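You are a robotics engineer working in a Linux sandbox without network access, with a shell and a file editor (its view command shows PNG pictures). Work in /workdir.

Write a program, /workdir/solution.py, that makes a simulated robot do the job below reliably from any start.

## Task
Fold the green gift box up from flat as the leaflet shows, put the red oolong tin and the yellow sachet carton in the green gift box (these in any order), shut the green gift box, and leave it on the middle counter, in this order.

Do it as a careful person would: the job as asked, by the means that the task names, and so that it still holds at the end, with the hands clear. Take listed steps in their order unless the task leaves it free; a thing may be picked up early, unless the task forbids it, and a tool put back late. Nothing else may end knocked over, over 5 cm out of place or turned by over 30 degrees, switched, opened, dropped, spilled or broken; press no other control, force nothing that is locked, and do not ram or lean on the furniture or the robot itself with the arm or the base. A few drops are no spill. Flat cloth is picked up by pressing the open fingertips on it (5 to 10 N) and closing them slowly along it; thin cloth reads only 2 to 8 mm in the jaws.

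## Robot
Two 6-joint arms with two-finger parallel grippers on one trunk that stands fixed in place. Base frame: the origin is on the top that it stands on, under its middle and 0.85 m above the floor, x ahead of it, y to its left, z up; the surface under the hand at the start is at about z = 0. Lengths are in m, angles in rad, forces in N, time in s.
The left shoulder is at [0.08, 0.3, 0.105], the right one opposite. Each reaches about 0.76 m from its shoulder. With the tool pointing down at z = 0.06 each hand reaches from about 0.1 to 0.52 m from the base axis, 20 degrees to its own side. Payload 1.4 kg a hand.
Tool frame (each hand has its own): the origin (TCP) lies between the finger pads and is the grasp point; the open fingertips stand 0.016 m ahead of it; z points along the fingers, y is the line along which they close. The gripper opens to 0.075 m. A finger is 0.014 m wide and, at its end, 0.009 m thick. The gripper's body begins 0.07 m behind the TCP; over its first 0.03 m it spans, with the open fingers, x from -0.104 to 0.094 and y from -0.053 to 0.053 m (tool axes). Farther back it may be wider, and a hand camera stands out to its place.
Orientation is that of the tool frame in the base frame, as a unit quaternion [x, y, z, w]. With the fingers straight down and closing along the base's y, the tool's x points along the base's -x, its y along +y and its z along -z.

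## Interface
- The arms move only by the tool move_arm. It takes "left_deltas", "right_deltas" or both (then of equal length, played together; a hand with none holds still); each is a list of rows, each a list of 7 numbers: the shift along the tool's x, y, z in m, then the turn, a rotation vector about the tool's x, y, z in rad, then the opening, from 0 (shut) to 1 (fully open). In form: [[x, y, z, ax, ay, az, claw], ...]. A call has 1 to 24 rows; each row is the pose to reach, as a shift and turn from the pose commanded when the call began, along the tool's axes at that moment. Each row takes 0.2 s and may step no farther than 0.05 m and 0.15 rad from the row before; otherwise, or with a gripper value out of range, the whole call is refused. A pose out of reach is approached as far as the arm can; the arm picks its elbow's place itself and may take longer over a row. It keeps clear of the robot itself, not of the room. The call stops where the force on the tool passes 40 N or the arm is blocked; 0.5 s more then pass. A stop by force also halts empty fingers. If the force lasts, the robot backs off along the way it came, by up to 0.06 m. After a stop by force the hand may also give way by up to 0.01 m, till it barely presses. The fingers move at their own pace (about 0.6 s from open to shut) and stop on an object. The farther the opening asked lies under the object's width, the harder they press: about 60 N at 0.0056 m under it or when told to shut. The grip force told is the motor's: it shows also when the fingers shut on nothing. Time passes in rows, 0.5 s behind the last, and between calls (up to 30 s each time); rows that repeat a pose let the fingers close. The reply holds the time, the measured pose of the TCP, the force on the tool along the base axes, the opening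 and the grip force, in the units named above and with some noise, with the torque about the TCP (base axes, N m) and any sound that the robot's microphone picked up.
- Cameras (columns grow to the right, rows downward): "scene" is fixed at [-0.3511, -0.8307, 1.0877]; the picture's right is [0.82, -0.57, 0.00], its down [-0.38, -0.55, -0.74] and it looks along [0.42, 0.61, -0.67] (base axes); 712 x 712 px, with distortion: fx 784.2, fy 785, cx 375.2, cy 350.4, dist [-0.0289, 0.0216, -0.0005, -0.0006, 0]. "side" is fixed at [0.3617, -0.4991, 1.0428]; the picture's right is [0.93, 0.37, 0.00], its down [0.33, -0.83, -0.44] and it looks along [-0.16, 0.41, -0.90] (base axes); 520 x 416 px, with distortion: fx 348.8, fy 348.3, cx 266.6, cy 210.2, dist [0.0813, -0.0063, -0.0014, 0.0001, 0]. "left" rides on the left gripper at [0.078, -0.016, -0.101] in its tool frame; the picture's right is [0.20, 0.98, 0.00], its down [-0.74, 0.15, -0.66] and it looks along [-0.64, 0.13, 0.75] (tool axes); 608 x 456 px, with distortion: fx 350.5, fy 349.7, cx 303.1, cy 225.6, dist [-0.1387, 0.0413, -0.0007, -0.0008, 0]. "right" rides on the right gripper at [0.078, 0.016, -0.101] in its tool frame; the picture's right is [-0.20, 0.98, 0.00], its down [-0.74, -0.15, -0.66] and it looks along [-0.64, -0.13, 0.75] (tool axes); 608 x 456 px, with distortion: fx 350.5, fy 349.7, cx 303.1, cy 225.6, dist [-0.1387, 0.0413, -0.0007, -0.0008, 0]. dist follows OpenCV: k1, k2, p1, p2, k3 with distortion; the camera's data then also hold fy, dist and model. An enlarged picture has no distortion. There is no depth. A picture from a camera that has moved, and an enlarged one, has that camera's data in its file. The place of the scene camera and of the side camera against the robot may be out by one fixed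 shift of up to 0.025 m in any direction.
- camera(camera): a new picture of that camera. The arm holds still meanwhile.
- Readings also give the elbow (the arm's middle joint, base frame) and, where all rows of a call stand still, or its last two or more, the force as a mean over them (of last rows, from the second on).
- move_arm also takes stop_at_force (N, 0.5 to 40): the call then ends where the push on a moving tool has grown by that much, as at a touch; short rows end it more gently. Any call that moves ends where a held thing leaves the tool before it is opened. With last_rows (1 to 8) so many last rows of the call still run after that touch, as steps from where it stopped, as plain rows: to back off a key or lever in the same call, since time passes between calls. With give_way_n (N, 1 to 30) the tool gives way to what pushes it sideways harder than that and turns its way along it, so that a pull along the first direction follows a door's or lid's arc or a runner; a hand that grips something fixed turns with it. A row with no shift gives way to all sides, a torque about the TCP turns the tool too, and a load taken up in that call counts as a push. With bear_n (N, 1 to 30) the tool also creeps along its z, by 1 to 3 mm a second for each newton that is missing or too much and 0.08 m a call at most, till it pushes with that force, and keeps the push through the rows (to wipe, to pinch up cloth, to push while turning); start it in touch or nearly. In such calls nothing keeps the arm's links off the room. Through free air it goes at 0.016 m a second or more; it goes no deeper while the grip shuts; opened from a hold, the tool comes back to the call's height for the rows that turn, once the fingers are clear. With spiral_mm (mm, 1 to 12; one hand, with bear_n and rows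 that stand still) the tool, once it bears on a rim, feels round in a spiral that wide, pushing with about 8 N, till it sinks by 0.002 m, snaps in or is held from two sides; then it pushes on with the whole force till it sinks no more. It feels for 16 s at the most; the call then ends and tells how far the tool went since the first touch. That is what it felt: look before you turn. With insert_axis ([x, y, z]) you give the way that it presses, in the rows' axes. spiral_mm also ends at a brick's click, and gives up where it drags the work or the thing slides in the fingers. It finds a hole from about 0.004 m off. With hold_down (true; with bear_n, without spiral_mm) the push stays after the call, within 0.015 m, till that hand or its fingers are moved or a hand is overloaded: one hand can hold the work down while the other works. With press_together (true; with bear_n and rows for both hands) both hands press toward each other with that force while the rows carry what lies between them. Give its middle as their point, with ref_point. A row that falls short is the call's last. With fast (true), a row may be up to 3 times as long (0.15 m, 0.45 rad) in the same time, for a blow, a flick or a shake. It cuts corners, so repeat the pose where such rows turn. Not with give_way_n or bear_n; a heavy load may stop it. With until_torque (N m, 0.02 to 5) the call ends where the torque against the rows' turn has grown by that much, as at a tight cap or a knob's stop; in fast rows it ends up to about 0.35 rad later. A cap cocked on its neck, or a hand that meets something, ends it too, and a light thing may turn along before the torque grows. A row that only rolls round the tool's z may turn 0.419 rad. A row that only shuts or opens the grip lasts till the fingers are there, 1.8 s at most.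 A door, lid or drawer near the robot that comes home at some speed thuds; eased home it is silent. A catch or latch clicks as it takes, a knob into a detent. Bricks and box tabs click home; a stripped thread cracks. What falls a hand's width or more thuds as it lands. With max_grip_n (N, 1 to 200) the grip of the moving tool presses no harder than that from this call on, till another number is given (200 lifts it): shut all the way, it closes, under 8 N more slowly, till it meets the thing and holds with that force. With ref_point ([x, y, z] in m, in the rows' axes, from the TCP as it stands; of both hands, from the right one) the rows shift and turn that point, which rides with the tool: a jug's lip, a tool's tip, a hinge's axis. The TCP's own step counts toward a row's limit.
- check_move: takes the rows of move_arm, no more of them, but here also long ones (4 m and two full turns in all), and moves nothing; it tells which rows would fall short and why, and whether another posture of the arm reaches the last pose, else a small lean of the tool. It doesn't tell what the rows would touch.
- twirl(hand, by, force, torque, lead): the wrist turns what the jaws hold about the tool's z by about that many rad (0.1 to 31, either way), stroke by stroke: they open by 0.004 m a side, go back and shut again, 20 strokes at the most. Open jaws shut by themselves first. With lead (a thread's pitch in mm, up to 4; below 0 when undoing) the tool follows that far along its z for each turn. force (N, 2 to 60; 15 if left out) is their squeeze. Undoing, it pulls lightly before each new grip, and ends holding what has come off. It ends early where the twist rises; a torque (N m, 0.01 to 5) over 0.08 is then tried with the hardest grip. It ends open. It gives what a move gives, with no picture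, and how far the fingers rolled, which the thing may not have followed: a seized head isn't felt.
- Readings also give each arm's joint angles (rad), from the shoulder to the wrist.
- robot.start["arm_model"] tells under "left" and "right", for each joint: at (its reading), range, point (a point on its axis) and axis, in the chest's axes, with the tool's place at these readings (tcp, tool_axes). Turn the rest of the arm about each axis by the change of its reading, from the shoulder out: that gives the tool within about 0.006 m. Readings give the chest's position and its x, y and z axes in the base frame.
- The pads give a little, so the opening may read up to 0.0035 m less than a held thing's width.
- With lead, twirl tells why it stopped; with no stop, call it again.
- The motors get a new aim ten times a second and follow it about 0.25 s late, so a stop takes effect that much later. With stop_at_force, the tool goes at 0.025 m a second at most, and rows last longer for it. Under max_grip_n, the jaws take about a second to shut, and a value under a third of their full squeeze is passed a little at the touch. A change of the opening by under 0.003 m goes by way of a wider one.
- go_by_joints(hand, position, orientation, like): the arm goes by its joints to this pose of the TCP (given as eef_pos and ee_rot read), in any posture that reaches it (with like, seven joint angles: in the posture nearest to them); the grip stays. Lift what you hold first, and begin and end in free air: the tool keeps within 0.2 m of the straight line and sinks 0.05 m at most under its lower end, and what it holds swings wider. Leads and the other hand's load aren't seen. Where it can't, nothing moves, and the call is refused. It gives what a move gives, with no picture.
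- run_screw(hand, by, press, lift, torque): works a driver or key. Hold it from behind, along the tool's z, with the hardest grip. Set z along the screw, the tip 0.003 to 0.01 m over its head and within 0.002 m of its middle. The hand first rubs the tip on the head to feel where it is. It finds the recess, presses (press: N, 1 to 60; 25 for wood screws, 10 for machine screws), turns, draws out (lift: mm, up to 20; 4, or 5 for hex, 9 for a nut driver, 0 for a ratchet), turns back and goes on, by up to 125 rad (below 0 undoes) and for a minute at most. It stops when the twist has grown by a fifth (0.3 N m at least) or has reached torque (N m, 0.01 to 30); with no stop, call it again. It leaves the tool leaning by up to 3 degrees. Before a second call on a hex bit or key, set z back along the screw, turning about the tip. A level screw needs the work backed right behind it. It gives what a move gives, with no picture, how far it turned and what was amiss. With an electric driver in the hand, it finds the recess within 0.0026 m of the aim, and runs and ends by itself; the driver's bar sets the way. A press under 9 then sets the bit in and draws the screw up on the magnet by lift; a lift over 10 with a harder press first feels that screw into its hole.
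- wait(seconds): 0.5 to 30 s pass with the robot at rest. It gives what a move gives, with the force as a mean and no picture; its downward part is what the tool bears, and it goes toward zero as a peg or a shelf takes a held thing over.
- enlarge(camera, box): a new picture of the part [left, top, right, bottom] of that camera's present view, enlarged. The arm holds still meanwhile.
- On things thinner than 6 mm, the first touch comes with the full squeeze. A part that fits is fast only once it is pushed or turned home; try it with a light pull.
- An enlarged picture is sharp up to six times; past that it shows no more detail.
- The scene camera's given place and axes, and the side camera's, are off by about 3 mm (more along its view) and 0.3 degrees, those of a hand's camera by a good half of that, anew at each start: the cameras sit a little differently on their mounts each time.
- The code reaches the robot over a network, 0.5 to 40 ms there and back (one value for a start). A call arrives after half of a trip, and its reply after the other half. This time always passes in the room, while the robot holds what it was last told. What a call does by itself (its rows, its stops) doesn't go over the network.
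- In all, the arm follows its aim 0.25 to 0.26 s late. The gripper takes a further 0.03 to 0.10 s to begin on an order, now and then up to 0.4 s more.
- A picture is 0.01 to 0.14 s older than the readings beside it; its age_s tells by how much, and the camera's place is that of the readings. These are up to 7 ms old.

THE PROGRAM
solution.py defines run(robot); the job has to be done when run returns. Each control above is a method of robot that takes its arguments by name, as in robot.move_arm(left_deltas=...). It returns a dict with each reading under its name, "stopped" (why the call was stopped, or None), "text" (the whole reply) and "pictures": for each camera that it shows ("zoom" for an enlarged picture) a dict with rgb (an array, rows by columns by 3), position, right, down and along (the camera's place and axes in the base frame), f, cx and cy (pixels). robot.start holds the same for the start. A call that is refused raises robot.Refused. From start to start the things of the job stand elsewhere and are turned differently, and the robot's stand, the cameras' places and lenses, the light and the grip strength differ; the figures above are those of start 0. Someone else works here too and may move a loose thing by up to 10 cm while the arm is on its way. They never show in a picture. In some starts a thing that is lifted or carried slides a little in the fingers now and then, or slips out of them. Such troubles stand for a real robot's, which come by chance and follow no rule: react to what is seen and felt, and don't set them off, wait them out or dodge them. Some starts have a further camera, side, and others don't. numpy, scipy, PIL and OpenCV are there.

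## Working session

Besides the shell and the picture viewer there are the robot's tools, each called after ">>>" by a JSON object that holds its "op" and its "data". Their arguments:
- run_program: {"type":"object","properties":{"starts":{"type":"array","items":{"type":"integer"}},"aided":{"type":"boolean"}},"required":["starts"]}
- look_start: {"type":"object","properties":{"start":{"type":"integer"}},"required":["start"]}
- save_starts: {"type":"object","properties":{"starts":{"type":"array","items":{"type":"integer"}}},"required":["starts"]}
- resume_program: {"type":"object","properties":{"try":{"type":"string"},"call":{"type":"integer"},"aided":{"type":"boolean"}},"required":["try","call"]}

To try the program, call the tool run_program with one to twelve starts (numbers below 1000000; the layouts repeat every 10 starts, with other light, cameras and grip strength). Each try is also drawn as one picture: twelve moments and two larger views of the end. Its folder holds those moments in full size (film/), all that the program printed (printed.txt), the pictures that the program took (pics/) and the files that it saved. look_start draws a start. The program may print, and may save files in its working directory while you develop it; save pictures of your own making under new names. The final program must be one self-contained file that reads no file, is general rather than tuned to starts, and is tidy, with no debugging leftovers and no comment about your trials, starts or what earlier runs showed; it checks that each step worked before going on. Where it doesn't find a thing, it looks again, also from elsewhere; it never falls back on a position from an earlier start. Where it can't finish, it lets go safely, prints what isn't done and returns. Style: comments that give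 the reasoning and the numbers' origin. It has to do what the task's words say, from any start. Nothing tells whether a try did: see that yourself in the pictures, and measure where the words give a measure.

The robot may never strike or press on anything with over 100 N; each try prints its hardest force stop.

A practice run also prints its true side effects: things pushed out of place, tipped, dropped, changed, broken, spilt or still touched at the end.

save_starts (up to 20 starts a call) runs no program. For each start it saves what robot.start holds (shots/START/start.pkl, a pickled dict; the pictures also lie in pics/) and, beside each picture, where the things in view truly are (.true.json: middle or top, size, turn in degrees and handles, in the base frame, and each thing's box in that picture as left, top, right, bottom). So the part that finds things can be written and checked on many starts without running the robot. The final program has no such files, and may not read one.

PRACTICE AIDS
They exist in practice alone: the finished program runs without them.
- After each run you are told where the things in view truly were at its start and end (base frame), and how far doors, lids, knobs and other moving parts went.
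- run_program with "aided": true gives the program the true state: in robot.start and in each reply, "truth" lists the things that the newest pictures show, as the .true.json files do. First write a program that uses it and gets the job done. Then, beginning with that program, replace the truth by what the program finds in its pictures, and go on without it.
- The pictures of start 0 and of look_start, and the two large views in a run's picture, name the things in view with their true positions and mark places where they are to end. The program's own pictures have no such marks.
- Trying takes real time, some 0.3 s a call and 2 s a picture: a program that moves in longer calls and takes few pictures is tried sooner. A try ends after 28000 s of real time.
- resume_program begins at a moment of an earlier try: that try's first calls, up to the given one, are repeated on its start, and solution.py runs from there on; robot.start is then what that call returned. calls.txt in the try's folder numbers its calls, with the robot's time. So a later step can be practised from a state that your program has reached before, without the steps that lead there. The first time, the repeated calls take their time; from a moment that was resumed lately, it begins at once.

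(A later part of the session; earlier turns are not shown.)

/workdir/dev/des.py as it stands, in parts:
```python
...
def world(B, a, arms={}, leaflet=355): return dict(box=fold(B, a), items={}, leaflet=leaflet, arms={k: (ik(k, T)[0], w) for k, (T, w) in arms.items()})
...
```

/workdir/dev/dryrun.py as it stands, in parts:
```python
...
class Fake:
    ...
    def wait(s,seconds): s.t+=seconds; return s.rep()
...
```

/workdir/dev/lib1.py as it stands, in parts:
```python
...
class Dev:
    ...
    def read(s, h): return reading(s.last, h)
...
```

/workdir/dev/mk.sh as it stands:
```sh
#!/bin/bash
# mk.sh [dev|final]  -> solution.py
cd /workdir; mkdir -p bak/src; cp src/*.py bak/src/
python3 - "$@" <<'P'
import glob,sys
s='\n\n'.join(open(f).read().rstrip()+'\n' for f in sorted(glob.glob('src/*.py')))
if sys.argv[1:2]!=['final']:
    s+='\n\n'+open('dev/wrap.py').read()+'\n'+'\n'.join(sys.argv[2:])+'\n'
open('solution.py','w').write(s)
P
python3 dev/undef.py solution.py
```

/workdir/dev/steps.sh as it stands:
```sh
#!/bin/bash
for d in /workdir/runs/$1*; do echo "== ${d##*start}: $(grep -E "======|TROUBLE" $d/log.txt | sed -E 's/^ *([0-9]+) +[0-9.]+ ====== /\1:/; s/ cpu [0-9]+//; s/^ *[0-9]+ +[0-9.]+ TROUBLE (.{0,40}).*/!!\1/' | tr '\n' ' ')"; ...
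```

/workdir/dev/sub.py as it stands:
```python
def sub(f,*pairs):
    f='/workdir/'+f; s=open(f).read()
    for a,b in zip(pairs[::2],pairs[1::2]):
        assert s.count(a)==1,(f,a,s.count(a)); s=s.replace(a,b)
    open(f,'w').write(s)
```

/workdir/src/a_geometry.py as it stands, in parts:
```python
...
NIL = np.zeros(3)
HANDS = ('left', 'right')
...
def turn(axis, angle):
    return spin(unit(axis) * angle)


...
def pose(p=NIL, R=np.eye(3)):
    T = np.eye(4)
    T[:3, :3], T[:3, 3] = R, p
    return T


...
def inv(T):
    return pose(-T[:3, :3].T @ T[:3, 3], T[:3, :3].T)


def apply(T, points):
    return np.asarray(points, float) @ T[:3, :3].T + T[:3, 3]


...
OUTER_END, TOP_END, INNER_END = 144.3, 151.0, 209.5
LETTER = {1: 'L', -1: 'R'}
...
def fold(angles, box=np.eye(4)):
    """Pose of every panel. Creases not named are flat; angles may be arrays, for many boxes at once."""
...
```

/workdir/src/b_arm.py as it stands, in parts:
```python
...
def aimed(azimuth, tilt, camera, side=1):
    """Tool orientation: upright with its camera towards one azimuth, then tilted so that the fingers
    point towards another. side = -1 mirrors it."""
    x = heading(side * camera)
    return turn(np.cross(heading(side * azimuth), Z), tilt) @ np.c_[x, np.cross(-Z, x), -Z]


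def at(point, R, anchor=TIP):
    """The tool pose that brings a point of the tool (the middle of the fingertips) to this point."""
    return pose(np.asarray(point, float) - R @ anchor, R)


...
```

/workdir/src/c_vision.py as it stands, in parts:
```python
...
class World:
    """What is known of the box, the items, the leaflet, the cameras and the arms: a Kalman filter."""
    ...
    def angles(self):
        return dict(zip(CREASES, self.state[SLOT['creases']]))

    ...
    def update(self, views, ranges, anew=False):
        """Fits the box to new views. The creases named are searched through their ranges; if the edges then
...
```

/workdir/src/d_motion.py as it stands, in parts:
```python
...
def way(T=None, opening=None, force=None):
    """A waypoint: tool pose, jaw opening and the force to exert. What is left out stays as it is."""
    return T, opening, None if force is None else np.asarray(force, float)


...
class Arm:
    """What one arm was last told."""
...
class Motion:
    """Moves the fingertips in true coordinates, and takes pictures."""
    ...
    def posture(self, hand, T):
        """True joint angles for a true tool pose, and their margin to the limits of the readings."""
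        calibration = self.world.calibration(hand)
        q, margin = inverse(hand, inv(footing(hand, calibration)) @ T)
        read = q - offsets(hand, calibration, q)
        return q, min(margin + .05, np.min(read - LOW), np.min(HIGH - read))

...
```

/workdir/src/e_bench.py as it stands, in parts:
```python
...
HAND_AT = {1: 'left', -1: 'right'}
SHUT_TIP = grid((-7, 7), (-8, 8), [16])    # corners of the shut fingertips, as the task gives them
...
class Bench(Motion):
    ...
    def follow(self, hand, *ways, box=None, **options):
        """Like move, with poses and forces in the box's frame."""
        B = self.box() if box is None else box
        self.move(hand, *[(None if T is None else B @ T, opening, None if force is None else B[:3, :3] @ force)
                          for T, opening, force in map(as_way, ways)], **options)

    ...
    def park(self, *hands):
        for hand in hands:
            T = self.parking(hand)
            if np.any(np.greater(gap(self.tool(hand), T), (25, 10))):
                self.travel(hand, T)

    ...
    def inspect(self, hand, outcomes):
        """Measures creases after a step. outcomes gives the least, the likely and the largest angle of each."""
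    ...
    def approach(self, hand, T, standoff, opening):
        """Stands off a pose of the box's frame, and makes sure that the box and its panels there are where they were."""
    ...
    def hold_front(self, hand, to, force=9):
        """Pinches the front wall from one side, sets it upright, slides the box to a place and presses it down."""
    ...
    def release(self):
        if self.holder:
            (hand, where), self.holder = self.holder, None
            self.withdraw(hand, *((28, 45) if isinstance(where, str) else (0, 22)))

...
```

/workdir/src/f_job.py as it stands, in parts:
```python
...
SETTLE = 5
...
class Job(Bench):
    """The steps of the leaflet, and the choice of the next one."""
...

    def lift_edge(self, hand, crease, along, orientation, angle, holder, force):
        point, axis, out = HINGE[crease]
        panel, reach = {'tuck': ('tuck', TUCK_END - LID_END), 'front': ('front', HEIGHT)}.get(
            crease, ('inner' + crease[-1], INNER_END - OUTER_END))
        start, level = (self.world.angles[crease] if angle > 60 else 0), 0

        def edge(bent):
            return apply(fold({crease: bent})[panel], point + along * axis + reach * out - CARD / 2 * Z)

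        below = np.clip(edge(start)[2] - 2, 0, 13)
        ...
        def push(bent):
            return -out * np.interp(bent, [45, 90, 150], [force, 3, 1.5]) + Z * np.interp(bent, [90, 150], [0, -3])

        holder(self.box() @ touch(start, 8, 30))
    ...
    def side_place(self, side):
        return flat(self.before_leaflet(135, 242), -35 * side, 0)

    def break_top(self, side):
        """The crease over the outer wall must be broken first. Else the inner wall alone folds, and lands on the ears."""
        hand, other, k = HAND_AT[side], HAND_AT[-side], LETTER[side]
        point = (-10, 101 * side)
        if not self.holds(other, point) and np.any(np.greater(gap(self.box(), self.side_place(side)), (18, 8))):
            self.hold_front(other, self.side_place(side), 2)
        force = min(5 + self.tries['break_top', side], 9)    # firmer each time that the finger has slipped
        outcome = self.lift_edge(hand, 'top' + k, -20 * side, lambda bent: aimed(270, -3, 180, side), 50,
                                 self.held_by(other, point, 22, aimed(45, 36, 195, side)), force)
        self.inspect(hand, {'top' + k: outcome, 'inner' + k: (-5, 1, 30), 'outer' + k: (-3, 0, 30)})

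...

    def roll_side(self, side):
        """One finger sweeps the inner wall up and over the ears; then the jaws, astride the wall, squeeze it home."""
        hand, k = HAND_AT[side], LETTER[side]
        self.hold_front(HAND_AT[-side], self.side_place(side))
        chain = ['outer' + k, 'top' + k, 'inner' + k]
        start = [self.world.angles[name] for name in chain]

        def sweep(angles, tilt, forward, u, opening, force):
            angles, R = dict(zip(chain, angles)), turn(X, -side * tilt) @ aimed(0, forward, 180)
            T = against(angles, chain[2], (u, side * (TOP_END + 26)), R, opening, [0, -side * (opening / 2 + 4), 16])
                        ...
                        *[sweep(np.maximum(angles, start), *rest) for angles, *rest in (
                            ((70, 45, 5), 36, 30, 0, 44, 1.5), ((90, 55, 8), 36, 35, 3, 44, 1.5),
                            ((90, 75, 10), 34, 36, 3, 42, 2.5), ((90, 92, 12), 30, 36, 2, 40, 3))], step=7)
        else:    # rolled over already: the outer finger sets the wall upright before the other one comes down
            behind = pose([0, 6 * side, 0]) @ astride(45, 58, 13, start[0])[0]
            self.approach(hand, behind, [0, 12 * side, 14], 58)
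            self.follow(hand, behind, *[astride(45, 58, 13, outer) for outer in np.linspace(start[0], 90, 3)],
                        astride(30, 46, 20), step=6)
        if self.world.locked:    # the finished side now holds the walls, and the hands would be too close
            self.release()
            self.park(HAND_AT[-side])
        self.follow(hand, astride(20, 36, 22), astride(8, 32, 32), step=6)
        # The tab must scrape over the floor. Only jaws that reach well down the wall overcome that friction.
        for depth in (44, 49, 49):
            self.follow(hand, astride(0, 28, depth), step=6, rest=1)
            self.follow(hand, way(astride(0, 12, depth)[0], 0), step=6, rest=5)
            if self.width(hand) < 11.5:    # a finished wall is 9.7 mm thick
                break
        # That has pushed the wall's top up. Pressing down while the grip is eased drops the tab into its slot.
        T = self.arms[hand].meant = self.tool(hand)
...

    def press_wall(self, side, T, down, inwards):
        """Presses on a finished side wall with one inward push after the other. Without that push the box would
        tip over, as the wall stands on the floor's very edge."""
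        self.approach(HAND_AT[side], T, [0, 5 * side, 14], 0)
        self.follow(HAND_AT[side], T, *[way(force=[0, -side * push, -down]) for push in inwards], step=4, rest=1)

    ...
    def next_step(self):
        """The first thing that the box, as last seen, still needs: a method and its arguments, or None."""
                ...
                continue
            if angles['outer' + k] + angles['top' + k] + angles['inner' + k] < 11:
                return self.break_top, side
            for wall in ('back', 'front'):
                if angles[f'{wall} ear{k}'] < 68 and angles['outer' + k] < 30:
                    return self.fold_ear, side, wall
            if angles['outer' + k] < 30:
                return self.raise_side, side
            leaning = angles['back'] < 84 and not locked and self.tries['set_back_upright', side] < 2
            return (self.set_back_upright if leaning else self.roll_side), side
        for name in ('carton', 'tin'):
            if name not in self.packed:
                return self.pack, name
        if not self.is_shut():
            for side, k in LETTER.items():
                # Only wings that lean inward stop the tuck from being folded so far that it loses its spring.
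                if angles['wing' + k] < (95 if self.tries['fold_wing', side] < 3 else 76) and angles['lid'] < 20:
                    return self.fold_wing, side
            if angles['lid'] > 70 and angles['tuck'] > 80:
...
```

```bash
cd /workdir; dev/steps.sh 093_start150 | tail -c 260; dev/steps.sh 093_start158 | tail -c 300; grep -n -E "TROUBLE|ITEM" runs/093_start150/log.txt runs/093_start158/log.txt | sed -E 's/ +/ /g' | cut -c1-230 | awk -F: '$2>300'
```

```text
_side 1 300:break_top -1 340:fold_ear -1 back 362:fold_ear -1 front 376:raise_side -1 395:roll_side -1 419:seat_tab -1 438:pack carton 464:pack tin !!stopped in row 5 (left hand): the held t 490:pack tin 517:fold_wing 1 544:fold_wing -1 572:shut_lid 599:None 
_side 1 307:break_top -1 346:fold_ear -1 back 368:fold_ear -1 front 379:raise_side -1 399:roll_side -1 423:pack carton 446:pack tin !!stopped in row 8 (left hand): the held t 473:pack tin !!stopped in row 1 (left hand): the held t 505:pack tin 533:fold_wing 1 561:fold_wing -1 590:shut_lid 616:None 
runs/093_start150/log.txt:406: 444 838.9 ITEM carton sc (array([ 261.1, -403.8, 8.5]), 150) ('true', array([ 271., -403., 9.]), 149.0, 0)
runs/093_start150/log.txt:408: 447 842.0 ITEM carton risc (array([ 261.1, -403.8, 8.5]), 150) ('true', array([ 271., -403., 9.]), 149.0, 0)
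runs/093_start150/log.txt:421: 462 867.2 ITEM carton risc (array([254.6, 40.2, 11.5]), 90) ('true', array([260., 40., 12.]), 91.0, 0)
runs/093_start150/log.txt:426: 466 875.6 ITEM tin sc (array([302.1, 413.4, 8.5]), 28) ('true', array([303., 415., 9.]), 27.0, 0)
runs/093_start150/log.txt:428: 469 878.5 ITEM tin lesc (array([300.6, 414.9, 8.5]), 26) ('true', array([303., 415., 9.]), 27.0, 0)
runs/093_start150/log.txt:433: 473 887.8 TROUBLE stopped in row 5 (left hand): the held thing left the tool; the commanded pose is now the measured one pack:2071>pick:2015>move:1075>move_together:1094>send:1127
runs/093_start150/log.txt:453: 495 918.2 ITEM tin risc None ('true', array([305., 417., 9.]), 28.0, 0)
runs/093_start150/log.txt:455: 497 923.3 ITEM tin sc (array([302.1, 420.4, 8.5]), 30) ('true', array([305., 417., 9.]), 28.0, 0)
runs/093_start150/log.txt:457: 500 925.8 ITEM tin lesc (array([302.1, 416.4, 8.5]), 28) ('true', array([305., 417., 9.]), 28.0, 0)
runs/093_start150/log.txt:470: 515 952.7 ITEM tin lesc (array([253.5, 31.3, 28.5]), 86) ('true', array([257., 35., 29.]), 91.0, 0)
runs/093_start158/log.txt:391: 426 818.9 ITEM carton sc (array([ 256.7, -401.5, 8.5]), 178) ('true', array([ 260., -405., 9.]), 178.0, 0)
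runs/093_start158/log.txt:393: 429 821.7 ITEM carton risc (array([ 256.7, -401.5, 8.5]), 178) ('true', array([ 260., -405., 9.]), 178.0, 0)
runs/093_start158/log.txt:405: 443 846.9 ITEM carton risc (array([238.5, 48.1, 11.5]), 92) ('true', array([239., 46., 12.]), 91.0, 0)
runs/093_start158/log.txt:411: 448 856.3 ITEM tin sc (array([262.5, 398.7, 8.5]), 20) ('true', array([260., 398., 9.]), 19.0, 0)
runs/093_start158/log.txt:413: 451 858.8 ITEM tin lesc (array([262.5, 400.2, 8.5]), 20) ('true', array([260., 398., 9.]), 19.0, 0)
runs/093_start158/log.txt:419: 456 871.2 TROUBLE stopped in row 8 (left hand): the held thing left the tool; the commanded pose is now the measured one pack:2075>approach:1428>travel:1252>take_route:1275>move:1075>move_together:10
runs/093_start158/log.txt:439: 478 906.9 ITEM tin risc None ('true', array([289., 327., 9.]), 20.0, 0)
runs/093_start158/log.txt:441: 480 912.3 ITEM tin sc (array([288.2, 327.5, 8.5]), 24) ('true', array([289., 327., 9.]), 20.0, 0)
runs/093_start158/log.txt:443: 483 914.7 ITEM tin lesc (array([292.2, 327.5, 8.5]), 20) ('true', array([289., 327., 9.]), 20.0, 0)
runs/093_start158/log.txt:449: 488 925.3 TROUBLE stopped in row 1 (left hand): the held thing left the tool; the commanded pose is now the measured one pack:2075>approach:1428>travel:1252>take_route:1275>move:1075>move_together:10
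runs/093_start158/log.txt:469: 510 958.1 ITEM tin risc None ('true', array([291., 320., 9.]), 173.0, 0)
runs/093_start158/log.txt:471: 512 963.4 ITEM tin sc (array([291.9, 323.8, 8.5]), 178) ('true', array([291., 320., 9.]), 173.0, 0)
runs/093_start158/log.txt:473: 515 965.3 ITEM tin lesc (array([293.3, 320.5, 8.5]), 176) ('true', array([291., 320., 9.]), 173.0, 0)
runs/093_start158/log.txt:486: 530 991.3 ITEM tin lesc (array([242.9, 37.6, 28.5]), 78) ('true', array([240., 38., 29.]), 90.0, 0)
```

```bash
cd /workdir; cat src/e_bench.py
```

```text
# ---------------------------------------------------------------------------------- looking and holding

HAND_AT = {1: 'left', -1: 'right'}
SHUT_TIP = grid((-7, 7), (-8, 8), [16])    # corners of the shut fingertips, as the task gives them


def against(angles, panel, point, R, opening=0, anchor=TIP):
    """The pose (box frame) that has the fingers just touch a panel's outer face, near a point of the blank."""
    T = fold(angles)[panel]
    tool = at(apply(T, [*point, 0]), R, anchor)
    u, v, z = apply(inv(T) @ tool, fingers(opening)).T
    beside, radii = lookup(OUTSIDE[NAMES.index(panel)], u, v), RADII[:IN_FINGERS]
    depth = z + np.sqrt(np.maximum(radii ** 2 - beside ** 2, 0))
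    return pose(-T[:3, 2] * np.max(depth[beside < radii], initial=0)) @ tool


def inward(angles, panel):
    """The way (box frame) in which a push folds this panel."""
    return fold(angles)[panel][:3, 2]


def rim(angles, box=np.eye(4)):
    """Points every 9 mm along the cut edges."""
    return carry(stacked(fold(angles, box))[RIM_PANEL[::3]], RIM_POINT[::3])


def standing(point, R):
    """Shut fingertips with their lowest corner on the level of that point."""
    return up(R[2] @ TIP - np.min(SHUT_TIP @ R[2])) @ at(point, R)


class Bench(Motion):
    """What all steps share: finding things, choosing where to look from, and holding the box."""

    def __init__(self, robot):
        super().__init__(robot)
        self.holder = None    # the hand that holds the box, and where
        self.packed = []

    def box(self):
        return flat(*self.world.state[[0, 1, 5]])

    def before_leaflet(self, distance, most):
        """An x that keeps this distance from the leaflet's foot."""
        return min(most, self.world.leaflet[0] - distance) if self.world.leaflet else most

    def follow(self, hand, *ways, box=None, **options):
        """Like move, with poses and forces in the box's frame."""
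        B = self.box() if box is None else box
        self.move(hand, *[(None if T is None else B @ T, opening, None if force is None else B[:3, :3] @ force)
                          for T, opening, force in map(as_way, ways)], **options)

    def parking(self, hand):
        """Out of the way; stretched out, an arm also hides less from the fixed cameras."""
        options = [at([x, 340 * SIGN[hand], 95], aimed(0, 0, 180)) for x in (370, 300, 230)]
        return options[np.argmax(np.minimum(self.room(hand, [self.posture(hand, T)[0] for T in options], OPEN), 35))]

    def park(self, *hands):
        for hand in hands:
            T = self.parking(hand)
            if np.any(np.greater(gap(self.tool(hand), T), (25, 10))):
                self.travel(hand, T)

    # Looking.

    def viewpoints(self, hand, target, room=18):
        """Poses with room to spare whose camera has the target in the half of its picture above the fingers."""
        options = []
        for azimuth, elevation, distance in grid(range(0, 360, 30), (32, 46, 60), (230, 290)):
            R = aimed(azimuth + 180, 64 - elevation, azimuth)    # the target lies 26 degrees off the fingers' line
            eye = target + distance * turn(np.cross(heading(azimuth), Z), elevation) @ heading(azimuth)
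            T = at(eye, R, self.mounts[hand][:3, 3])
            q, margin = self.posture(hand, T)
            if margin > .16:
                options.append((T, q))
        if not options:
            return []
        spare = self.room(hand, [q for _, q in options], self.arms[hand].opening)
        return [option for option, left in zip(options, spare) if left > room]

    def sight(self, hand, T, points, poses, others):
        """The rays from this hand's camera, were the tool at T, to the points; zero for those it can't see."""
        wide = self.wide[hand]
        wide.pose = T @ self.mounts[hand]
        rays = points - wide.pose[:3, 3]
        far = norm(rays, axis=1)
        rays, pixels = rays / far[:, None], wide.pixels(points)
        seen = (pixels > 25).all(1) & (pixels < wide.size - 25).all(1) & (cast(poses, wide.pose[:3, 3], rays)[0] > far - 6)
        centres = np.r_[apply(T, np.r_[fingers(self.width(hand)), PALM[:20, :3]]), others] - wide.pose[:3, 3]
        radii, along = np.r_[RADII[:IN_FINGERS + 20], RADII] + 4, rays @ centres.T
        seen &= ~np.any((np.sum(centres ** 2, 1) - along ** 2 < radii ** 2) & (along > 0) & (along < far[:, None]), 1)
        return rays * seen[:, None]

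    def face(self, hand, target, points, worth=lambda rays: rays.any(1).sum(), used=(), room=18):
        """Takes the hand's camera to where the rays to these points are worth most (by default: where it sees most
        of them), and not near a posture used before. It stays where it is if that is nearly as good."""
        poses, others = fold(self.world.angles, self.world.box), self.body(OTHER[hand])[0]
        here = self.tool(hand), self.posture(hand, self.tool(hand))[0]
        options = [here] + self.viewpoints(hand, target, room)
        merit = np.array([worth(self.sight(hand, T, points, poses, others)) for T, _ in options]) + 1e-6
        merit = merit / merit.max() - [.15 * (i > 0) + .1 * norm(q - here[1]) for i, (_, q) in enumerate(options)]
        merit += [min([1.3] + [norm(q - old) for old in used]) for _, q in options]
        for best in np.argsort(-merit)[:3]:
            if best == 0 or self.way_is_free(hand, options[best][0]):
                break
        return self.posture(hand, self.tool(hand))[0]

    def way_is_free(self, hand, T):
        try:
            self.travel(hand, T)
        except Blocked:
            return False
        return True

    def look(self, hands=(), ranges=(), earlier=()):
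        """Fits the box to enlarged pictures of the fixed cameras and to those of these hands."""
        corners = outlines(fold(self.world.angles, self.world.box)).reshape(-1, 3)
        close = [*earlier, *[self.view(hand) for hand in hands]]
        known = self.world.state.copy(), self.world.covariance.copy()
        views = [self.view(source, corners) for source in self.fixed]
        self.world.update(views + close, dict(ranges))
        if self.world.agreement < POOR_FIT:    # it may have been moved out of the enlarged part
            self.world.state, self.world.covariance = known
            self.world.update([self.view(source, corners, 130) for source in self.fixed] + close, dict(ranges), anew=True)
            if self.world.agreement < POOR_FIT and not close:    # or an arm hides it, and a closer look must tell
                self.world.state, self.world.covariance = known
        return close

    def inspect(self, hand, outcomes):
        """Measures creases after a step. outcomes gives the least, the likely and the largest angle of each."""
        self.world.expect(angles={name: likely for name, (_, likely, _) in outcomes.items()})
        ranges = {name: (low, high) for name, (low, _, high) in outcomes.items()}
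        wanted = list(outcomes)[:2]    # the others merely may have changed on the way
        views, used, panels = [], [], RIM_PANEL[::3]
        for _ in range(3):
            frames = stacked(fold(self.world.angles, self.world.box))[panels]
            points, groups = carry(frames, RIM_POINT[::3]), [panels == NAMES.index(name) for name in wanted]

            def worth(rays):    # a panel's turn shows best in rays along it
                shows = np.sum(np.cross(rays, frames[:, :3, 2]) ** 2, 1)
                return sum(np.sqrt(shows[group].sum()) for group in groups) + .25 * np.sqrt(rays.any(1).sum())

            used.append(self.face(hand, points[np.any(groups, 0)].mean(0), points, worth, used))
            views = self.look([hand], ranges, views)
            if self.world.agreement > POOR_FIT and all(self.world.spread(name) < 4 for name in wanted):
                return

    def approach(self, hand, T, standoff, opening):
        """Stands off a pose of the box's frame, and makes sure that the box and its panels there are where they were."""
        B, before = self.box(), rim(self.world.angles)
        self.travel(hand, B @ pose(standoff) @ T, opening)
        self.look([hand])
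        shifts = length(rim(self.world.angles) - before)[length(before - apply(T, TIP)) < 45]
        if np.any(np.greater(gap(B, self.box()), (15, 7))) or shifts.max(initial=0) > 9 or self.world.agreement < POOR_FIT:
            raise Trouble('the box is not as it was')
        self.follow(hand, pose(standoff) @ T)

    def get_bearings(self):
        """Finds the blank, and calibrates each arm with its camera's pictures of it from varied postures."""
        world = self.world
        world.find_blank([self.wide[source] for source in self.fixed])
        views = [world.beyond_blank(view) for view in self.wide.values()]
        for hand in HANDS:    # straight back from where the leaflet and the wall are
            T = self.tool(hand)
            self.move(hand, pose([min(0, 250 - T[0, 3]), 0, 0]) @ T, step=35)
        if world.agreement < GOOD_FIT:
            world.find_blank([self.view(source) for source in self.fixed])
        if world.agreement < POOR_FIT:
            raise Trouble('the flat green box is not to be seen')
        # Until the leaflet has been seen in full, it is taken to stand all along the blank's far end.
        world.leaflet = rim({}, world.box)[:, 0].max(), -600, 600
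        for hand in HANDS:
            used, good = [], 0
            for i, (u, v) in enumerate([(200, 0), (150, 100), (0, -150), (150, -100), (0, 150), (-60, 0)] * 2):
                points = apply(world.box, RIM_POINT[::3])
                # Until an arm is calibrated it may be 25 mm off, and the blank's place as much again.
                q = self.face(hand, apply(world.box, [u, v, 0]), points,
                              lambda rays: min(rays.any(1).sum(), 60), used, room=max(50 - 10 * good - 2 * i, 28))
                if any(norm(q - old) < .2 for old in used):
                    continue
                used.append(q)
                view = self.view(hand)
                if world.calibrate(view):
                    views.append(world.beyond_blank(view))
                    good += 1
                elif len(used) % 2 == 0:
                    self.look(ranges={})
                if good == 6:
                    break
            if good < 3:
                raise Trouble(f'the {hand} arm could not be calibrated')
            self.park(hand)
        self.look()
        wide = [self.view(source) for source in self.fixed]
        world.find_leaflet(views + [world.beyond_blank(view) for view in wide])
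        for name in ITEMS:
            self.note_item(name, world.find_item(wide, name))

    def note_item(self, name, T):
        self.world.items.pop(name, None)
        if T is not None:
            self.world.items[name] = T

    def locate(self, name, hand=None):
        """Looks for an item where it was, then over the whole counter, and then with the hands' cameras too."""
        close, T = [self.view(hand)] if hand else [], self.world.items.get(name)
        if T is not None:
            T = self.world.find_item(close + [self.view(source, T[None, :3, 3], 170) for source in self.fixed], name)
        if T is None:
            T = self.world.find_item(close + [self.view(source) for source in self.fixed], name)
        for x, y in grid((260, 130), (-200, 200, -400, 400)):
            if T is None:
                searcher, spots = HAND_AT[np.sign(y)], grid((-60, 0, 60), (-60, 0, 60), [10]) + [x, y, 0]
                self.face(searcher, np.array([x, y, 0]), spots)
                T = self.world.find_item([self.view(source) for source in (searcher, *self.fixed)], name)
        self.note_item(name, T)
        if T is None:
            raise Trouble(f'the {name} is not to be seen')
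        return T

    # Holding. The card is too light to stay put while a crease is bent.

    def holds(self, hand, where):
        return self.holder == (hand, where)

    def pin(self, hand, point, force, *orientations):
        """Presses the shut fingertips on a panel that lies flat, in the first orientation that has room."""
        if self.holds(hand, point):
            return
        self.release()
        T = max((standing([*point, CARD], R) for R in orientations),
                key=lambda T: self.ease(hand, self.box() @ T, 0, force=-force * Z))
        self.approach(hand, T, 14 * Z, 0)
        self.holder = hand, point
        T = self.box() @ T
        self.move(hand, way(up(self.feel({hand: T})[hand]) @ T, force=-force * Z))

    def pinch(self, hand, T, where, standoff=35, opening=28):
        """Slides the open jaws over a panel and shuts them. T is in the box's frame."""
        self.release()
        self.approach(hand, T, -standoff * T[:3, 2], opening)
        self.follow(hand, T, step=10)
        self.shut_on_card(hand, T, where)

    def shut_on_card(self, hand, T, where, **options):
        self.holder = hand, where
        self.follow(hand, way(T, 0), rest=4, **options)
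        if not .7 < self.width(hand) < 7:    # the pads give, so 3 mm of card read less
            raise Trouble(f'the jaws missed the {where}')

    def hold_front(self, hand, to, force=9):
        """Pinches the front wall from one side, sets it upright, slides the box to a place and presses it down."""
        side = SIGN[hand]
        along = 34 if 'outer' + LETTER[side] in self.world.locked else 48    # clear of a finished side wall

        def grip(angle):
            return about(HINGE['front'][0], HINGE['front'][1] * (angle - 90)) @ at(
                [-HALF_DEPTH, side * along, 39], aimed(270, 38, 90, side))

        if not self.holds(hand, 'front wall'):
            self.release()
            self.park(OTHER[hand])
            self.pinch(hand, grip(self.world.angles['front']), 'front wall')
        elif gap(self.box(), to)[0] < 25:
            return
        self.follow(hand, way(grip(89), force=-2 * Z), way(force=-force * Z), box=to, step=12, twist=2.3, rest=1)
        self.world.expect(to, {'front': 89})
        self.look()

    def release(self):
        if self.holder:
            (hand, where), self.holder = self.holder, None
            self.withdraw(hand, *((28, 45) if isinstance(where, str) else (0, 22)))

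    def withdraw(self, hand, opening, distance):
        """Ends any push, opens the jaws and draws the fingers back along their length, as far as the arm can."""
        T = self.tool(hand)
        while distance > 5 and self.posture(hand, T @ up(-distance))[1] < .03:
            distance -= 5
        self.move(hand, way(T, force=NIL), way(opening=opening), *[way()] * (2 * (opening > 0)), T @ up(-distance), step=12)
```

```bash
cd /workdir; for r in 085 086 087 089 093; do for d in runs/${r}_start*; do s=$(dev/steps.sh $(basename $d) | grep -oE "[0-9]+:(roll_side -?1|seat_tab -?1|set_back_upright -?1)|!!" | tr '\n' ' '); n=$(echo $s | grep -o roll_side | wc -l); [ $n -gt 2 ] && echo $(basename $d) $s | cut -c1-220; done; done; sed -n 1,140p src/a_geometry.py
```

```text
085_start100 298:set_back_upright 1 310:roll_side 1 327:set_back_upright 1 339:roll_side 1 !! 364:roll_side 1 391:set_back_upright 1 404:roll_side 1 425:set_back_upright 1 437:roll_side 1 !! 461:roll_side 1 488:roll_side
085_start103 311:set_back_upright 1 324:roll_side 1 345:set_back_upright 1 358:roll_side 1 !! 382:roll_side 1 409:set_back_upright 1 421:roll_side 1 438:set_back_upright 1 450:roll_side 1 470:set_back_upright 1 483:roll_
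085_start109 332:set_back_upright 1 345:roll_side 1 362:set_back_upright 1 374:roll_side 1 !! 398:roll_side 1 !! 420:roll_side 1 451:roll_side 1 472:roll_side 1 489:roll_side 1
089_start135 272:set_back_upright 1 282:set_back_upright 1 292:roll_side 1 308:roll_side 1 324:roll_side 1 340:roll_side 1 356:roll_side 1 372:roll_side 1 388:roll_side 1 404:roll_side 1 420:roll_side 1 436:roll_side 1 4
093_start159 298:set_back_upright 1 308:roll_side 1 324:set_back_upright 1 334:roll_side 1 353:roll_side 1 369:roll_side 1 388:roll_side 1 407:roll_side 1 426:roll_side 1 445:roll_side 1 464:roll_side 1 483:roll_side 1 5
"""Folds the green gift box, packs the red tin and the yellow carton, and shuts the box.

Lengths are in mm, forces in N, angles in degrees (joint angles in rad); poses are 4 x 4 matrices.

The program keeps a model of the box (its pose and sixteen creases) and fits it to pictures after
every step. The same fit calibrates the cameras and the arms, whose readings alone are several
degrees off. What the model shows decides the next step, so a step that failed is done again.
"""
import collections
import contextlib
import copy
import itertools
import re

import cv2
import numpy as np
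from scipy.sparse.csgraph import dijkstra
from scipy.spatial.transform import Rotation


class Trouble(Exception):
    """A step did not go as meant: let go, look, and decide anew."""


class Blocked(Trouble):
    """There is no free way to a pose; nothing has moved."""


# ---------------------------------------------------------------------------------- geometry

X, Y, Z = np.eye(3)
NIL = np.zeros(3)
HANDS = ('left', 'right')
SIGN = {'left': 1, 'right': -1}
OTHER = {'left': 'right', 'right': 'left'}
norm = np.linalg.norm


def unit(v):
    return np.asarray(v, float) / norm(v)


def dot(a, b):
    return np.einsum('...i,...i->...', a, b)


def length(vectors):
    return np.sqrt(dot(vectors, vectors))


def heading(azimuth):
    return np.array([np.cos(np.radians(azimuth)), np.sin(np.radians(azimuth)), 0])


def bearing(v):
    return np.degrees(np.arctan2(v[1], v[0]))


def wrap(angle):
    return (angle + 180) % 360 - 180


def spin(vector):
    """Rotation matrix of a rotation vector in degrees."""
    return cv2.Rodrigues(np.radians(np.asarray(vector, float)))[0]


def turn(axis, angle):
    return spin(unit(axis) * angle)


def rotvec(R):
    return np.degrees(cv2.Rodrigues(np.ascontiguousarray(R))[0][:, 0])


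def pose(p=NIL, R=np.eye(3)):
    T = np.eye(4)
    T[:3, :3], T[:3, 3] = R, p
    return T


def up(z):
    return pose([0, 0, z])


def flat(x, y, yaw):
    return pose([x, y, 0], turn(Z, yaw))


def about(point, vector):
    R = spin(vector)
    return pose(point - R @ point, R)


def inv(T):
    return pose(-T[:3, :3].T @ T[:3, 3], T[:3, :3].T)


def apply(T, points):
    return np.asarray(points, float) @ T[:3, :3].T + T[:3, 3]


def mix(A, B, share):
    """The pose that share of the way from A to B."""
    return pose(A[:3, 3] + share * (B[:3, 3] - A[:3, 3]), A[:3, :3] @ spin(share * rotvec(A[:3, :3].T @ B[:3, :3])))


def gap(A, B):
    """Distance and angle between two poses."""
    return norm(A[:3, 3] - B[:3, 3]), norm(rotvec(A[:3, :3].T @ B[:3, :3]))


def blend(x, table):
    """Row of a table, interpolated at x in its first column."""
    columns = np.array(table, float).T
    return [np.interp(x, columns[0], column) for column in columns[1:]]


# ---------------------------------------------------------------------------------- the box
# The box's frame lies under the middle of its floor: x (called u) towards the lid, y (v) to the
# left. Panels are outlined where they lie in the flat blank; sizes are measured from pictures of it.
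# A crease reads 0 when flat and 90 when the box is finished.

CARD = 3.0
HALF_DEPTH, HALF_WIDTH, HEIGHT = 51.4, 83.3, 61.1
LID_FOOT, LID_END, TUCK_END = 112.5, 212.1, 266.0
EAR_FOOT, WING_FOOT = 80.0, 72.3
OUTER_END, TOP_END, INNER_END = 144.3, 151.0, 209.5
LETTER = {1: 'L', -1: 'R'}


def _panels():
    """name: (parent, a point on the crease, outline)"""
    def both(half):
        return half + [(u, -v) for u, v in half[::-1]]

    def strip(u0, u1, v):
        return both([(u0, v), (u1, v)])

    notch = [(11 * np.cos(a) - LID_FOOT, 11 * np.sin(a)) for a in np.radians([15, 45, 70, 90])]
```

```bash
cd /workdir; grep -n -A12 -E "^def (aimed|at)\(" src/*.py | cut -d- -f2- | head -50; grep -n "^TIP" src/*.py; sed -n '/    def move(/,/    def feel(/p' src/d_motion.py | head -110; cat dev/sub.py; cat dev/off.py | head -40
```

```text
src/b_arm.py:92:def aimed(azimuth, tilt, camera, side=1):
93-    """Tool orientation: upright with its camera towards one azimuth, then tilted so that the fingers
94-    point towards another. side = -1 mirrors it."""
95-    x = heading(side * camera)
96-    return turn(np.cross(heading(side * azimuth), Z), tilt) @ np.c_[x, np.cross(-Z, x), -Z]
97-
98-
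src/b_arm.py:99:def at(point, R, anchor=TIP):
100-    """The tool pose that brings a point of the tool (the middle of the fingertips) to this point."""
101-    return pose(np.asarray(point, float) - R @ anchor, R)
102-
103-
104-def _hand_balls():
105-    """Balls (x, y, z, radius) that fill a finger, a blade that widens away from the camera, and the hand."""
106-    finger = [(x, r, 16 - behind, r + 1)
107-              for behind, r, width, count in ((4, 4, 3, 2), (13, 4, 8, 2), (24, 4.5, 19, 3), (37, 7, 30, 3),
108-                                              (52, 9, 45, 4), (68, 11, 77, 5))
109-              for x in np.linspace(-width, 7 - r, count)]
110-    palm = [(x, y, -79, 15) for x in np.linspace(-90, -4, 5) for y in (-35, -12, 12, 35)]
111-    palm += [(-44, 0, -112, 34), (-44, 0, -140, 34), (80, 0, -114, 30), (15, 0, -115, 16), (42, 0, -115, 16)]
src/b_arm.py:9:TIP = np.array([0, 0, 16.])
    def move(self, hand, *ways, **options):
        self.move_together({hand: ways}, **options)

    def move_together(self, ways, step=8, twist=4.6, rest=0, **options):
        """Passes through waypoints, in rows of at most step mm and twist degrees, and rests for some rows."""
        rows = {hand: [] for hand in ways}
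        for points in zip(*ways.values()):
            legs, count = {}, 1
            for hand, point in zip(ways, points):
                arm = self.arms[hand]
                start = arm.meant, arm.opening, arm.force
                legs[hand] = start, [old if new is None else new for old, new in zip(start, as_way(point))]
                arm.meant, arm.opening, arm.force = legs[hand][1]
                distance, angle = gap(start[0], arm.meant)
                # The arm is ten times softer sideways, so a change of force there is a long step.
                pressing = norm((arm.force - start[2]) * [1, 1, .2]) / 2
                count = max(count, int(np.ceil(max(distance / step, angle / twist, pressing) - 1e-6)))
            for share in np.arange(1, count + 1) / count:
                for hand, ((T0, w0, F0), (T1, w1, F1)) in legs.items():
                    rows[hand].append((self.command(hand, mix(T0, T1, share), F0 + share * (F1 - F0)), w0 + share * (w1 - w0)))
        self.send({hand: part + part[-1:] * rest for hand, part in rows.items()}, options)

    def send(self, rows, options):
        """Plays rows of (command, opening), 24 to a call and within the limits of a row."""
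        for _ in range(40):
            batch, origin, last = {hand: [] for hand in rows}, [], {hand: self.arms[hand].sent for hand in rows}
            for i, row in enumerate(zip(*rows.values())):
                count = int(max(np.max(np.divide(gap(last[hand], T), (49, 8.4))) for hand, (T, _) in zip(rows, row))) + 1
                for hand, (T, opening) in zip(rows, row):
                    batch[hand] += [(mix(last[hand], T, share), opening) for share in np.arange(1, count + 1) / count]
                    last[hand] = T
                origin += [i] * count
            deltas = {}
            for hand, part in batch.items():
                steps = [(inv(self.arms[hand].sent) @ T, opening) for T, opening in part[:24]]
                deltas[hand + '_deltas'] = [
                    np.r_[T[:3, 3] / 1e3, np.radians(rotvec(T[:3, :3])), np.clip(opening / OPEN, 0, 1)].tolist()
                    for T, opening in steps]
            reply = self.call('move_arm', **deltas, **options)
            stop = reply['stopped'] or next((line for line in reply['text'].split('\n') if 'out of reach' in line), None)
            if stop is None:
                for hand, part in batch.items():
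                    self.arms[hand].sent = part[:24][-1][0]
                if len(origin) <= 24:
                    return
                rows = {hand: part[24:] for hand, part in batch.items()}
                continue
            # A stop sets the commands of both hands to where they are.
            resting = {hand: (arm.sent, arm.opening) for hand, arm in self.arms.items()}
            for hand in HANDS if reply['stopped'] else rows:
                self.arms[hand].sent, self.arms[hand].adrift = self.reading(hand), True
            # Card that gives way between the jaws is taken for a thing that has left them: go on.
            if 'left the tool' not in stop or any(arm.load for arm in self.arms.values()):
                raise Trouble(stop)
            done = min(int(re.search(r'row (\d+)', stop).group(1)), len(origin)) - 1
            rows = {hand: batch[hand][done:] if hand in batch else [resting[hand]] * (len(origin) - done) for hand in HANDS}
        raise Trouble('a move was stopped again and again')

    def feel(self, poses):
def sub(f,*pairs):
    f='/workdir/'+f; s=open(f).read()
    for a,b in zip(pairs[::2],pairs[1::2]):
        assert s.count(a)==1,(f,a,s.count(a)); s=s.replace(a,b)
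    open(f,'w').write(s)
# offline helpers for the new program
import sys,glob,pickle,json,time,os
for _f in sorted(glob.glob('/workdir/src/*.py')): exec(compile(open(_f).read(),_f,'exec'))
np.set_printoptions(precision=1,suppress=True,linewidth=200)
TRUE={'front wall':'front','back wall':'back','lid':'lid','tuck flap':'tuck'}
for _s,_k in (('left','L'),('right','R')): TRUE.update({_s+' '+a:b+_k for a,b in (('front ear','front ear'),('back ear','back ear'),('lid wing','wing'),('outer wall','outer'),('wall top','top'),('inner wall','inner'))})
def from_truth(th):
    b=th['green gift box']; return np.array([b['centre'][0]*1e3,b['centre'][1]*1e3,b['yaw']+90]),{v:th['green gift box '+k]['now'] for k,v in TRUE.items() if 'green gift box '+k in th}
def rd(r,h): return pose(np.array(r[h+'_eef_pos'])*1e3,Rotation.from_quat(r[h+'_ee_rot']).as_matrix())
def shot(s):
    r=pickle.load(open('/workdir/shots/%d/start.pkl'%s,'rb')); th={}
    for f in sorted(glob.glob('/workdir/shots/%d/pics/*.true.json'%s)):
        j=json.load(open(f)); j=j if isinstance(j,list) else j.get('things',j)
        for t in j: th[t['name']]=t
    return r,th
def unraw(raw):
    return View({**raw['picture'], 'rgb': np.ascontiguousarray(cv2.imdecode(raw['jpg'], 1)[..., ::-1])}, raw['source'], raw['tint'], raw['robot_balls'], raw['mount'])
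def looks(run,n,kind='date'):
    f=open('/workdir/runs/%s/lk_%d_%s.pkl'%(run,n,kind),'rb'); out=[]
    while True:
        try: out.append(pickle.load(f))
        except EOFError: return out
def world_of(d):
    W=World(); W.__dict__.update(pickle.loads(d) if isinstance(d,bytes) else pickle.loads(pickle.dumps(d))); return W
def short(n): return n.replace('front ear', 'fe').replace('back ear', 'be').replace('outer', 'o').replace('inner', 'i').replace('wing', 'w').replace('top', 't').replace('front', 'F').replace('back', 'B')
def wrong(W,L,lim=5):
    b,a=from_truth(L['truth']); e=W.angles
    for k in 'LR':
        if 'top'+k in a and 'inner'+k in a: a['inner'+k]+=a.pop('top'+k); e['inner'+k]+=e['top'+k]
    return {short(n):(round(e[n]),round(a[n])) for n in a if abs(e[n]-a[n])>lim}
def paint(W,v):
    im=(255*(v.rgb/255)**.6).astype(np.uint8).copy(); im[v.hidden>.5]=im[v.hidden>.5]*[.7,.7,1]
    poses=fold(W.angles,W.box); fr=stacked(poses)
    for p in v.pixels(carry(fr[RIM_PANEL],RIM_POINT)):
        if abs(p).max()<3000: cv2.circle(im,tuple(map(int,p)),1,(255,0,255),-1)
    i,L,n=W.edges(v,poses)
    for p in v.pixels(carry(fr[i],L)): cv2.circle(im,tuple(map(int,p)),2,(255,0,0),-1)
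    return im
def sheet(ims,cols=3,w=600,out='/tmp/m.png'):
    ims=[cv2.resize(i,(w,int(w*i.shape[0]/i.shape[1])),interpolation=cv2.INTER_AREA) for i in ims]; h=max(i.shape[0] for i in ims)
```

```bash
cd /workdir
python3 - <<'P'
exec(open('dev/sub.py').read())
sub('src/f_job.py',
"    def lift_edge(self, hand, crease, along, orientation, angle, holder, force):\n",
"    def lift_edge(self, hand, crease, along, orientation, angle, holder, force, later=None):\n",
"""            return -out * np.interp(bent, [45, 90, 150], [force, 3, 1.5]) + Z * np.interp(bent, [90, 150], [0, -3])
""",
"""            along_panel = np.interp(bent, [8, 22, 45, 90, 150], [force, later or force, later or force, 3, 1.5])
            return -out * along_panel + Z * np.interp(bent, [90, 150], [0, -3])
""",
"""        force = min(5 + self.tries['break_top', side], 9)    # firmer each time that the finger has slipped
""",
"""        # The first push is firmer each time that the finger has slipped. It is eased before the crease breaks:
        # from about 8 N on, it would buckle the flap at the inner crease instead.
        force = min(5 + self.tries['break_top', side], 9)
""",
"aimed(45, 36, 195, side)), force)", "aimed(45, 36, 195, side)), force, 4)",
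"""    def press_wall(self, side, T, down, inwards):
""",
'''    def press_ridge(self, side):
        """A wall that was rolled and has sprung out again is folded too little at its top crease and too much at
        the inner one. An edge of the fingertips takes it upright by the ridge between them, and presses that down."""
        hand, k = HAND_AT[side], LETTER[side]
        self.hold_front(HAND_AT[-side], self.side_place(side))
        start = self.world.angles['outer' + k]

        def on_ridge(outer, top, inwards, down):
            ridge = apply(fold({'outer' + k: outer, 'top' + k: top})['top' + k], [-4, side * TOP_END, -.6])
            R = turn(X, -side * np.interp(outer, [50, 90], [48, 18])) @ aimed(0, 30, 180)
            return way(at(ridge, R, [7, 0, 16]), force=[0, -side * inwards, -down])

        behind = pose([0, 5 * side, 3]) @ on_ridge(start, 35, 0, 0)[0]
        self.approach(hand, behind, [0, 12 * side, 10], 0)
        self.follow(hand, behind, *[on_ridge(outer, 35, 2.5, 4) for outer in np.linspace(start, 90, 7)], step=5, rest=1)
        self.follow(hand, on_ridge(90, 55, 2.5, 18), on_ridge(90, 92, 2, 24), step=3)
        self.wait(SETTLE)
        self.follow(hand, on_ridge(90, 70, 2, 5), *[on_ridge(outer, 55, 1, 2) for outer in (80, 68, 56)],
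                    way(behind, force=NIL), pose([0, 25 * side, 30]) @ behind, step=6)
        self.inspect(hand, {'outer' + k: (25, 53, 96), 'top' + k: (15, 52, 95), 'inner' + k: (40, 68, 105)})

    def press_wall(self, side, T, down, inwards):
''',
"""            leaning = angles['back'] < 84 and not locked and self.tries['set_back_upright', side] < 2
            return (self.set_back_upright if leaning else self.roll_side), side
""",
"""            rolled = self.tries['roll_side', side]
            if angles['back'] < 84 and not locked and self.tries['set_back_upright', side] < 2 + rolled:
                return self.set_back_upright, side
            sprung = angles['outer' + k] < 70 and angles['top' + k] + angles['inner' + k] > 70
            return (self.press_ridge if sprung and self.tries['press_ridge', side] < rolled else self.roll_side), side
""")
P
sed -n '/^def fold/,/^def /p' src/a_geometry.py; sed -n 1,40p dev/dryrun.py | head -60; grep -n "334\b" runs/093_start159/calls.txt | head -3; cat runs/093_start159/ck.txt | sed -n 14,19p
```

```text
def fold(angles, box=np.eye(4)):
    """Pose of every panel. Creases not named are flat; angles may be arrays, for many boxes at once."""
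    poses = {'floor': box}
    for name in CREASES:
        a, A = np.radians(angles.get(name, 0))[..., None, None], TWIST[name]
        poses[name] = poses[PANELS[name][0]] @ (np.eye(4) + np.sin(a) * A + (1 - np.cos(a)) * (A @ A))
    return poses


def _map():
import sys
exec(open('/workdir/dev/off.py').read())
class Fake:
    class Refused(Exception): pass
    def __init__(s,start):
        s.start=start; s.r={k:v for k,v in start.items() if k!='pictures'}; s.T={h:rd(start,h) for h in HANDS}; s.t=0; s.n=0; s.job=None
    def rep(s):
        s.n+=1
        for h in HANDS:
            s.r[h+'_eef_pos']=s.T[h][:3,3]/1e3; s.r[h+'_ee_rot']=Rotation.from_matrix(s.T[h][:3,:3]).as_quat()
        s.r['stopped']=None; s.r['text']='heard: click' if any(f.function=='press_wall' for f in __import__('inspect').stack(0)) else ''; return dict(s.r)
    def move_arm(s,**k):
        for h in HANDS:
            rows=k.get(h+'_deltas')
            if rows:
                rows=np.array(rows); assert len(rows)<=24
                prev=np.eye(4)
                for r in rows:
                    T=pose(r[:3]*1e3,spin(np.degrees(r[3:6]))); d,a=gap(prev,T); assert d<=50 and a<=8.59,(d,a); prev=T
                s.T[h]=s.T[h]@prev; n=len(rows)
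                w=rows[-1,6]*75
                if w<1: w=s.job.shutw(h)
                s.r[h+'_gripper_width']=w/1e3
        s.t+=.2*n+.5
        return s.rep()
    def wait(s,seconds): s.t+=seconds; return s.rep()
    def go_by_joints(s,**k): return s.rep()
World.green_beyond=lambda s,v,a: np.array([0,2000.])
class Dry(Job):
    def shutw(s,h):
        import inspect as I
        fs=[f for f in I.stack(0)]; names=[f.function for f in fs]
        if 'pick' in names and 'travel' not in names: return ITEMS[[f for f in fs if f.function=='pick'][0].frame.f_locals['name']][1]
        if s.arms[h].load: return ITEMS[s.arms[h].load][1]
        if (s.holder and s.holder[0]==h and isinstance(s.holder[1],str)) or 'raise_side' in names: return 2
        return 0
    def view(s,*a,**k): s.pics+=1; return None
    def look(s,hands=(),ranges=(),earlier=()):
        s.pics+=len(hands)+2; s.world.covariance[:22,:22]=np.eye(22); s.world.agreement=1; s.world.expect(angles=s.world.locked); return []
    def locate(s,name,hand=None): return s.world.items[name]
186:186 334.2 s move_arm
334:334 622.2 s wait
298 557.1 0.2113 0.154 0.1652 0.1968 -0.0976 0.047
308 575.3 0.2473 0.0741 0.1554 0.1966 -0.0977 0.047
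324 604.8 0.1385 0.1124 0.1424 0.196 -0.0977 0.047
334 622.2 0.2476 0.0735 0.1529 0.1958 -0.0978 0.047
353 656.6 0.1973 0.1661 0.1715 0.1957 -0.0978 0.047
369 683.6 0.1413 0.0518 0.172 0.1955 -0.0977 0.047
```

```bash
cd /workdir; cat > /tmp/pr.py <<'P'
exec(open('/workdir/dev/off.py').read())
import pickle
def load(run,n):
    c=pickle.load(open('/workdir/runs/%s/ck_%d.pkl'%(run,n),'rb')); j=Job.__new__(Job); j.__dict__.update(c['job'])
    j.world=World(); j.world.__dict__.update(c['world']); j.arms={h:Arm(None,None) for h in HANDS}
    for h in HANDS: j.arms[h].__dict__.update(c['arms'][h])
    j.reply={}
    for h in HANDS:
        T=j.arms[h].sent; j.reply[h+'_eef_pos']=T[:3,3]/1e3; j.reply[h+'_ee_rot']=Rotation.from_matrix(T[:3,:3]).as_quat(); j.reply[h+'_gripper_width']=j.arms[h].opening/1e3
    return j
if __name__=='__main__':
    j=load('093_start159',334); print(j.next_step())
    import inspect; print(inspect.getsource(Motion.ease))
    for side in (1,-1):
        k=LETTER[side]; hand=HAND_AT[side]; B=j.side_place(side)
        for outer,top in ((50,35),(70,35),(90,35),(90,92)):
            ridge = apply(fold({'outer' + k: outer, 'top' + k: top})['top' + k], [-4, side * TOP_END, -.6])
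            R = turn(X, -side * np.interp(outer, [50, 90], [48, 18])) @ aimed(0, 30, 180)
            T=B@at(ridge,R,[7,0,16]); print(side,outer,top,ridge,apply(inv(B)@T,SHUT_TIP).round().tolist(), round(j.posture(hand,T)[1],2))
P
python3 /tmp/pr.py
```

```text
(<bound method Job.press_ridge of <__main__.Job object at 0x7f49be33acf0>>, 1)
    def ease(self, hand, T, opening, other=None, force=NIL):
        """What a working pose, and the command that presses from it, have to spare (up to 15 mm): from the robot,
        the leaflet and the joints' limits."""
        q, margin = self.posture(hand, T)
        gaps = self.gaps(hand, [q, q + GIVE * torques(hand, q, force)[1]], opening, other)
        return min(15, 80 * margin, *[gaps[name].min() for name in ('robot', 'other arm', 'other hand', 'leaflet') if name in gaps])

1 50 35 [ -4.  125.2  54.7] [[8.0, 125.0, 65.0], [8.0, 136.0, 53.0], [-4.0, 120.0, 61.0], [-4.0, 131.0, 49.0]] 0.2
1 70 35 [ -4.  104.5  65.8] [[8.0, 102.0, 76.0], [8.0, 115.0, 67.0], [-4.0, 98.0, 70.0], [-4.0, 111.0, 61.0]] 0.48
1 90 35 [-4.  81.2 69.2] [[8.0, 76.0, 78.0], [8.0, 91.0, 73.0], [-4.0, 74.0, 72.0], [-4.0, 89.0, 67.0]] 0.77
1 90 92 [-4.  76.5 64.4] [[8.0, 71.0, 73.0], [8.0, 86.0, 69.0], [-4.0, 69.0, 67.0], [-4.0, 84.0, 62.0]] 0.76
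-1 50 35 [  -4.  -125.2   54.7] [[8.0, -136.0, 53.0], [8.0, -125.0, 65.0], [-4.0, -131.0, 49.0], [-4.0, -120.0, 61.0]] 0.23
-1 70 35 [  -4.  -104.5   65.8] [[8.0, -115.0, 67.0], [8.0, -102.0, 76.0], [-4.0, -111.0, 61.0], [-4.0, -98.0, 70.0]] 0.51
-1 90 35 [ -4.  -81.2  69.2] [[8.0, -91.0, 73.0], [8.0, -76.0, 78.0], [-4.0, -89.0, 67.0], [-4.0, -74.0, 72.0]] 0.79
-1 90 92 [ -4.  -76.5  64.4] [[8.0, -86.0, 69.0], [8.0, -71.0, 73.0], [-4.0, -84.0, 62.0], [-4.0, -69.0, 67.0]] 0.79
```

```bash
cd /workdir; python3 - <<'P'
exec(open('dev/sub.py').read())
sub('src/f_job.py',
"""            R = turn(X, -side * np.interp(outer, [50, 90], [48, 18])) @ aimed(0, 30, 180)
""","""            R = turn(X, -side * np.interp(outer + top, [85, 125, 180], [48, 18, 0])) @ aimed(0, 30, 180)
""",
"""        self.follow(hand, behind, *[on_ridge(outer, 35, 2.5, 4) for outer in np.linspace(start, 90, 7)], step=5, rest=1)
        self.follow(hand, on_ridge(90, 55, 2.5, 18), on_ridge(90, 92, 2, 24), step=3)
""","""        self.follow(hand, behind, *[on_ridge(outer, 35, 2.5, 5) for outer in np.linspace(start, 90, 7)], step=5, rest=1)
        self.make_room(side)
        self.follow(hand, on_ridge(90, 55, 2.5, 18), on_ridge(90, 92, 2, 24), step=3)
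""",
"""        if self.world.locked:    # the finished side now holds the walls, and the hands would be too close
            self.release()
            self.park(HAND_AT[-side])
""","""        self.make_room(side)
""",
"""    def roll_side(self, side):
""",'''    def make_room(self, side):
        """At the second side wall the hands would be too close, and the finished side holds the walls anyway."""
        if self.world.locked:
            self.release()
            self.park(HAND_AT[-side])

    def roll_side(self, side):
''')
P
dev/mk.sh dev "MAX_TROUBLES=3; MAX_TIME=800; NOSIDE=True; STOP_AT='break_top -1'"
```

```text
built
```

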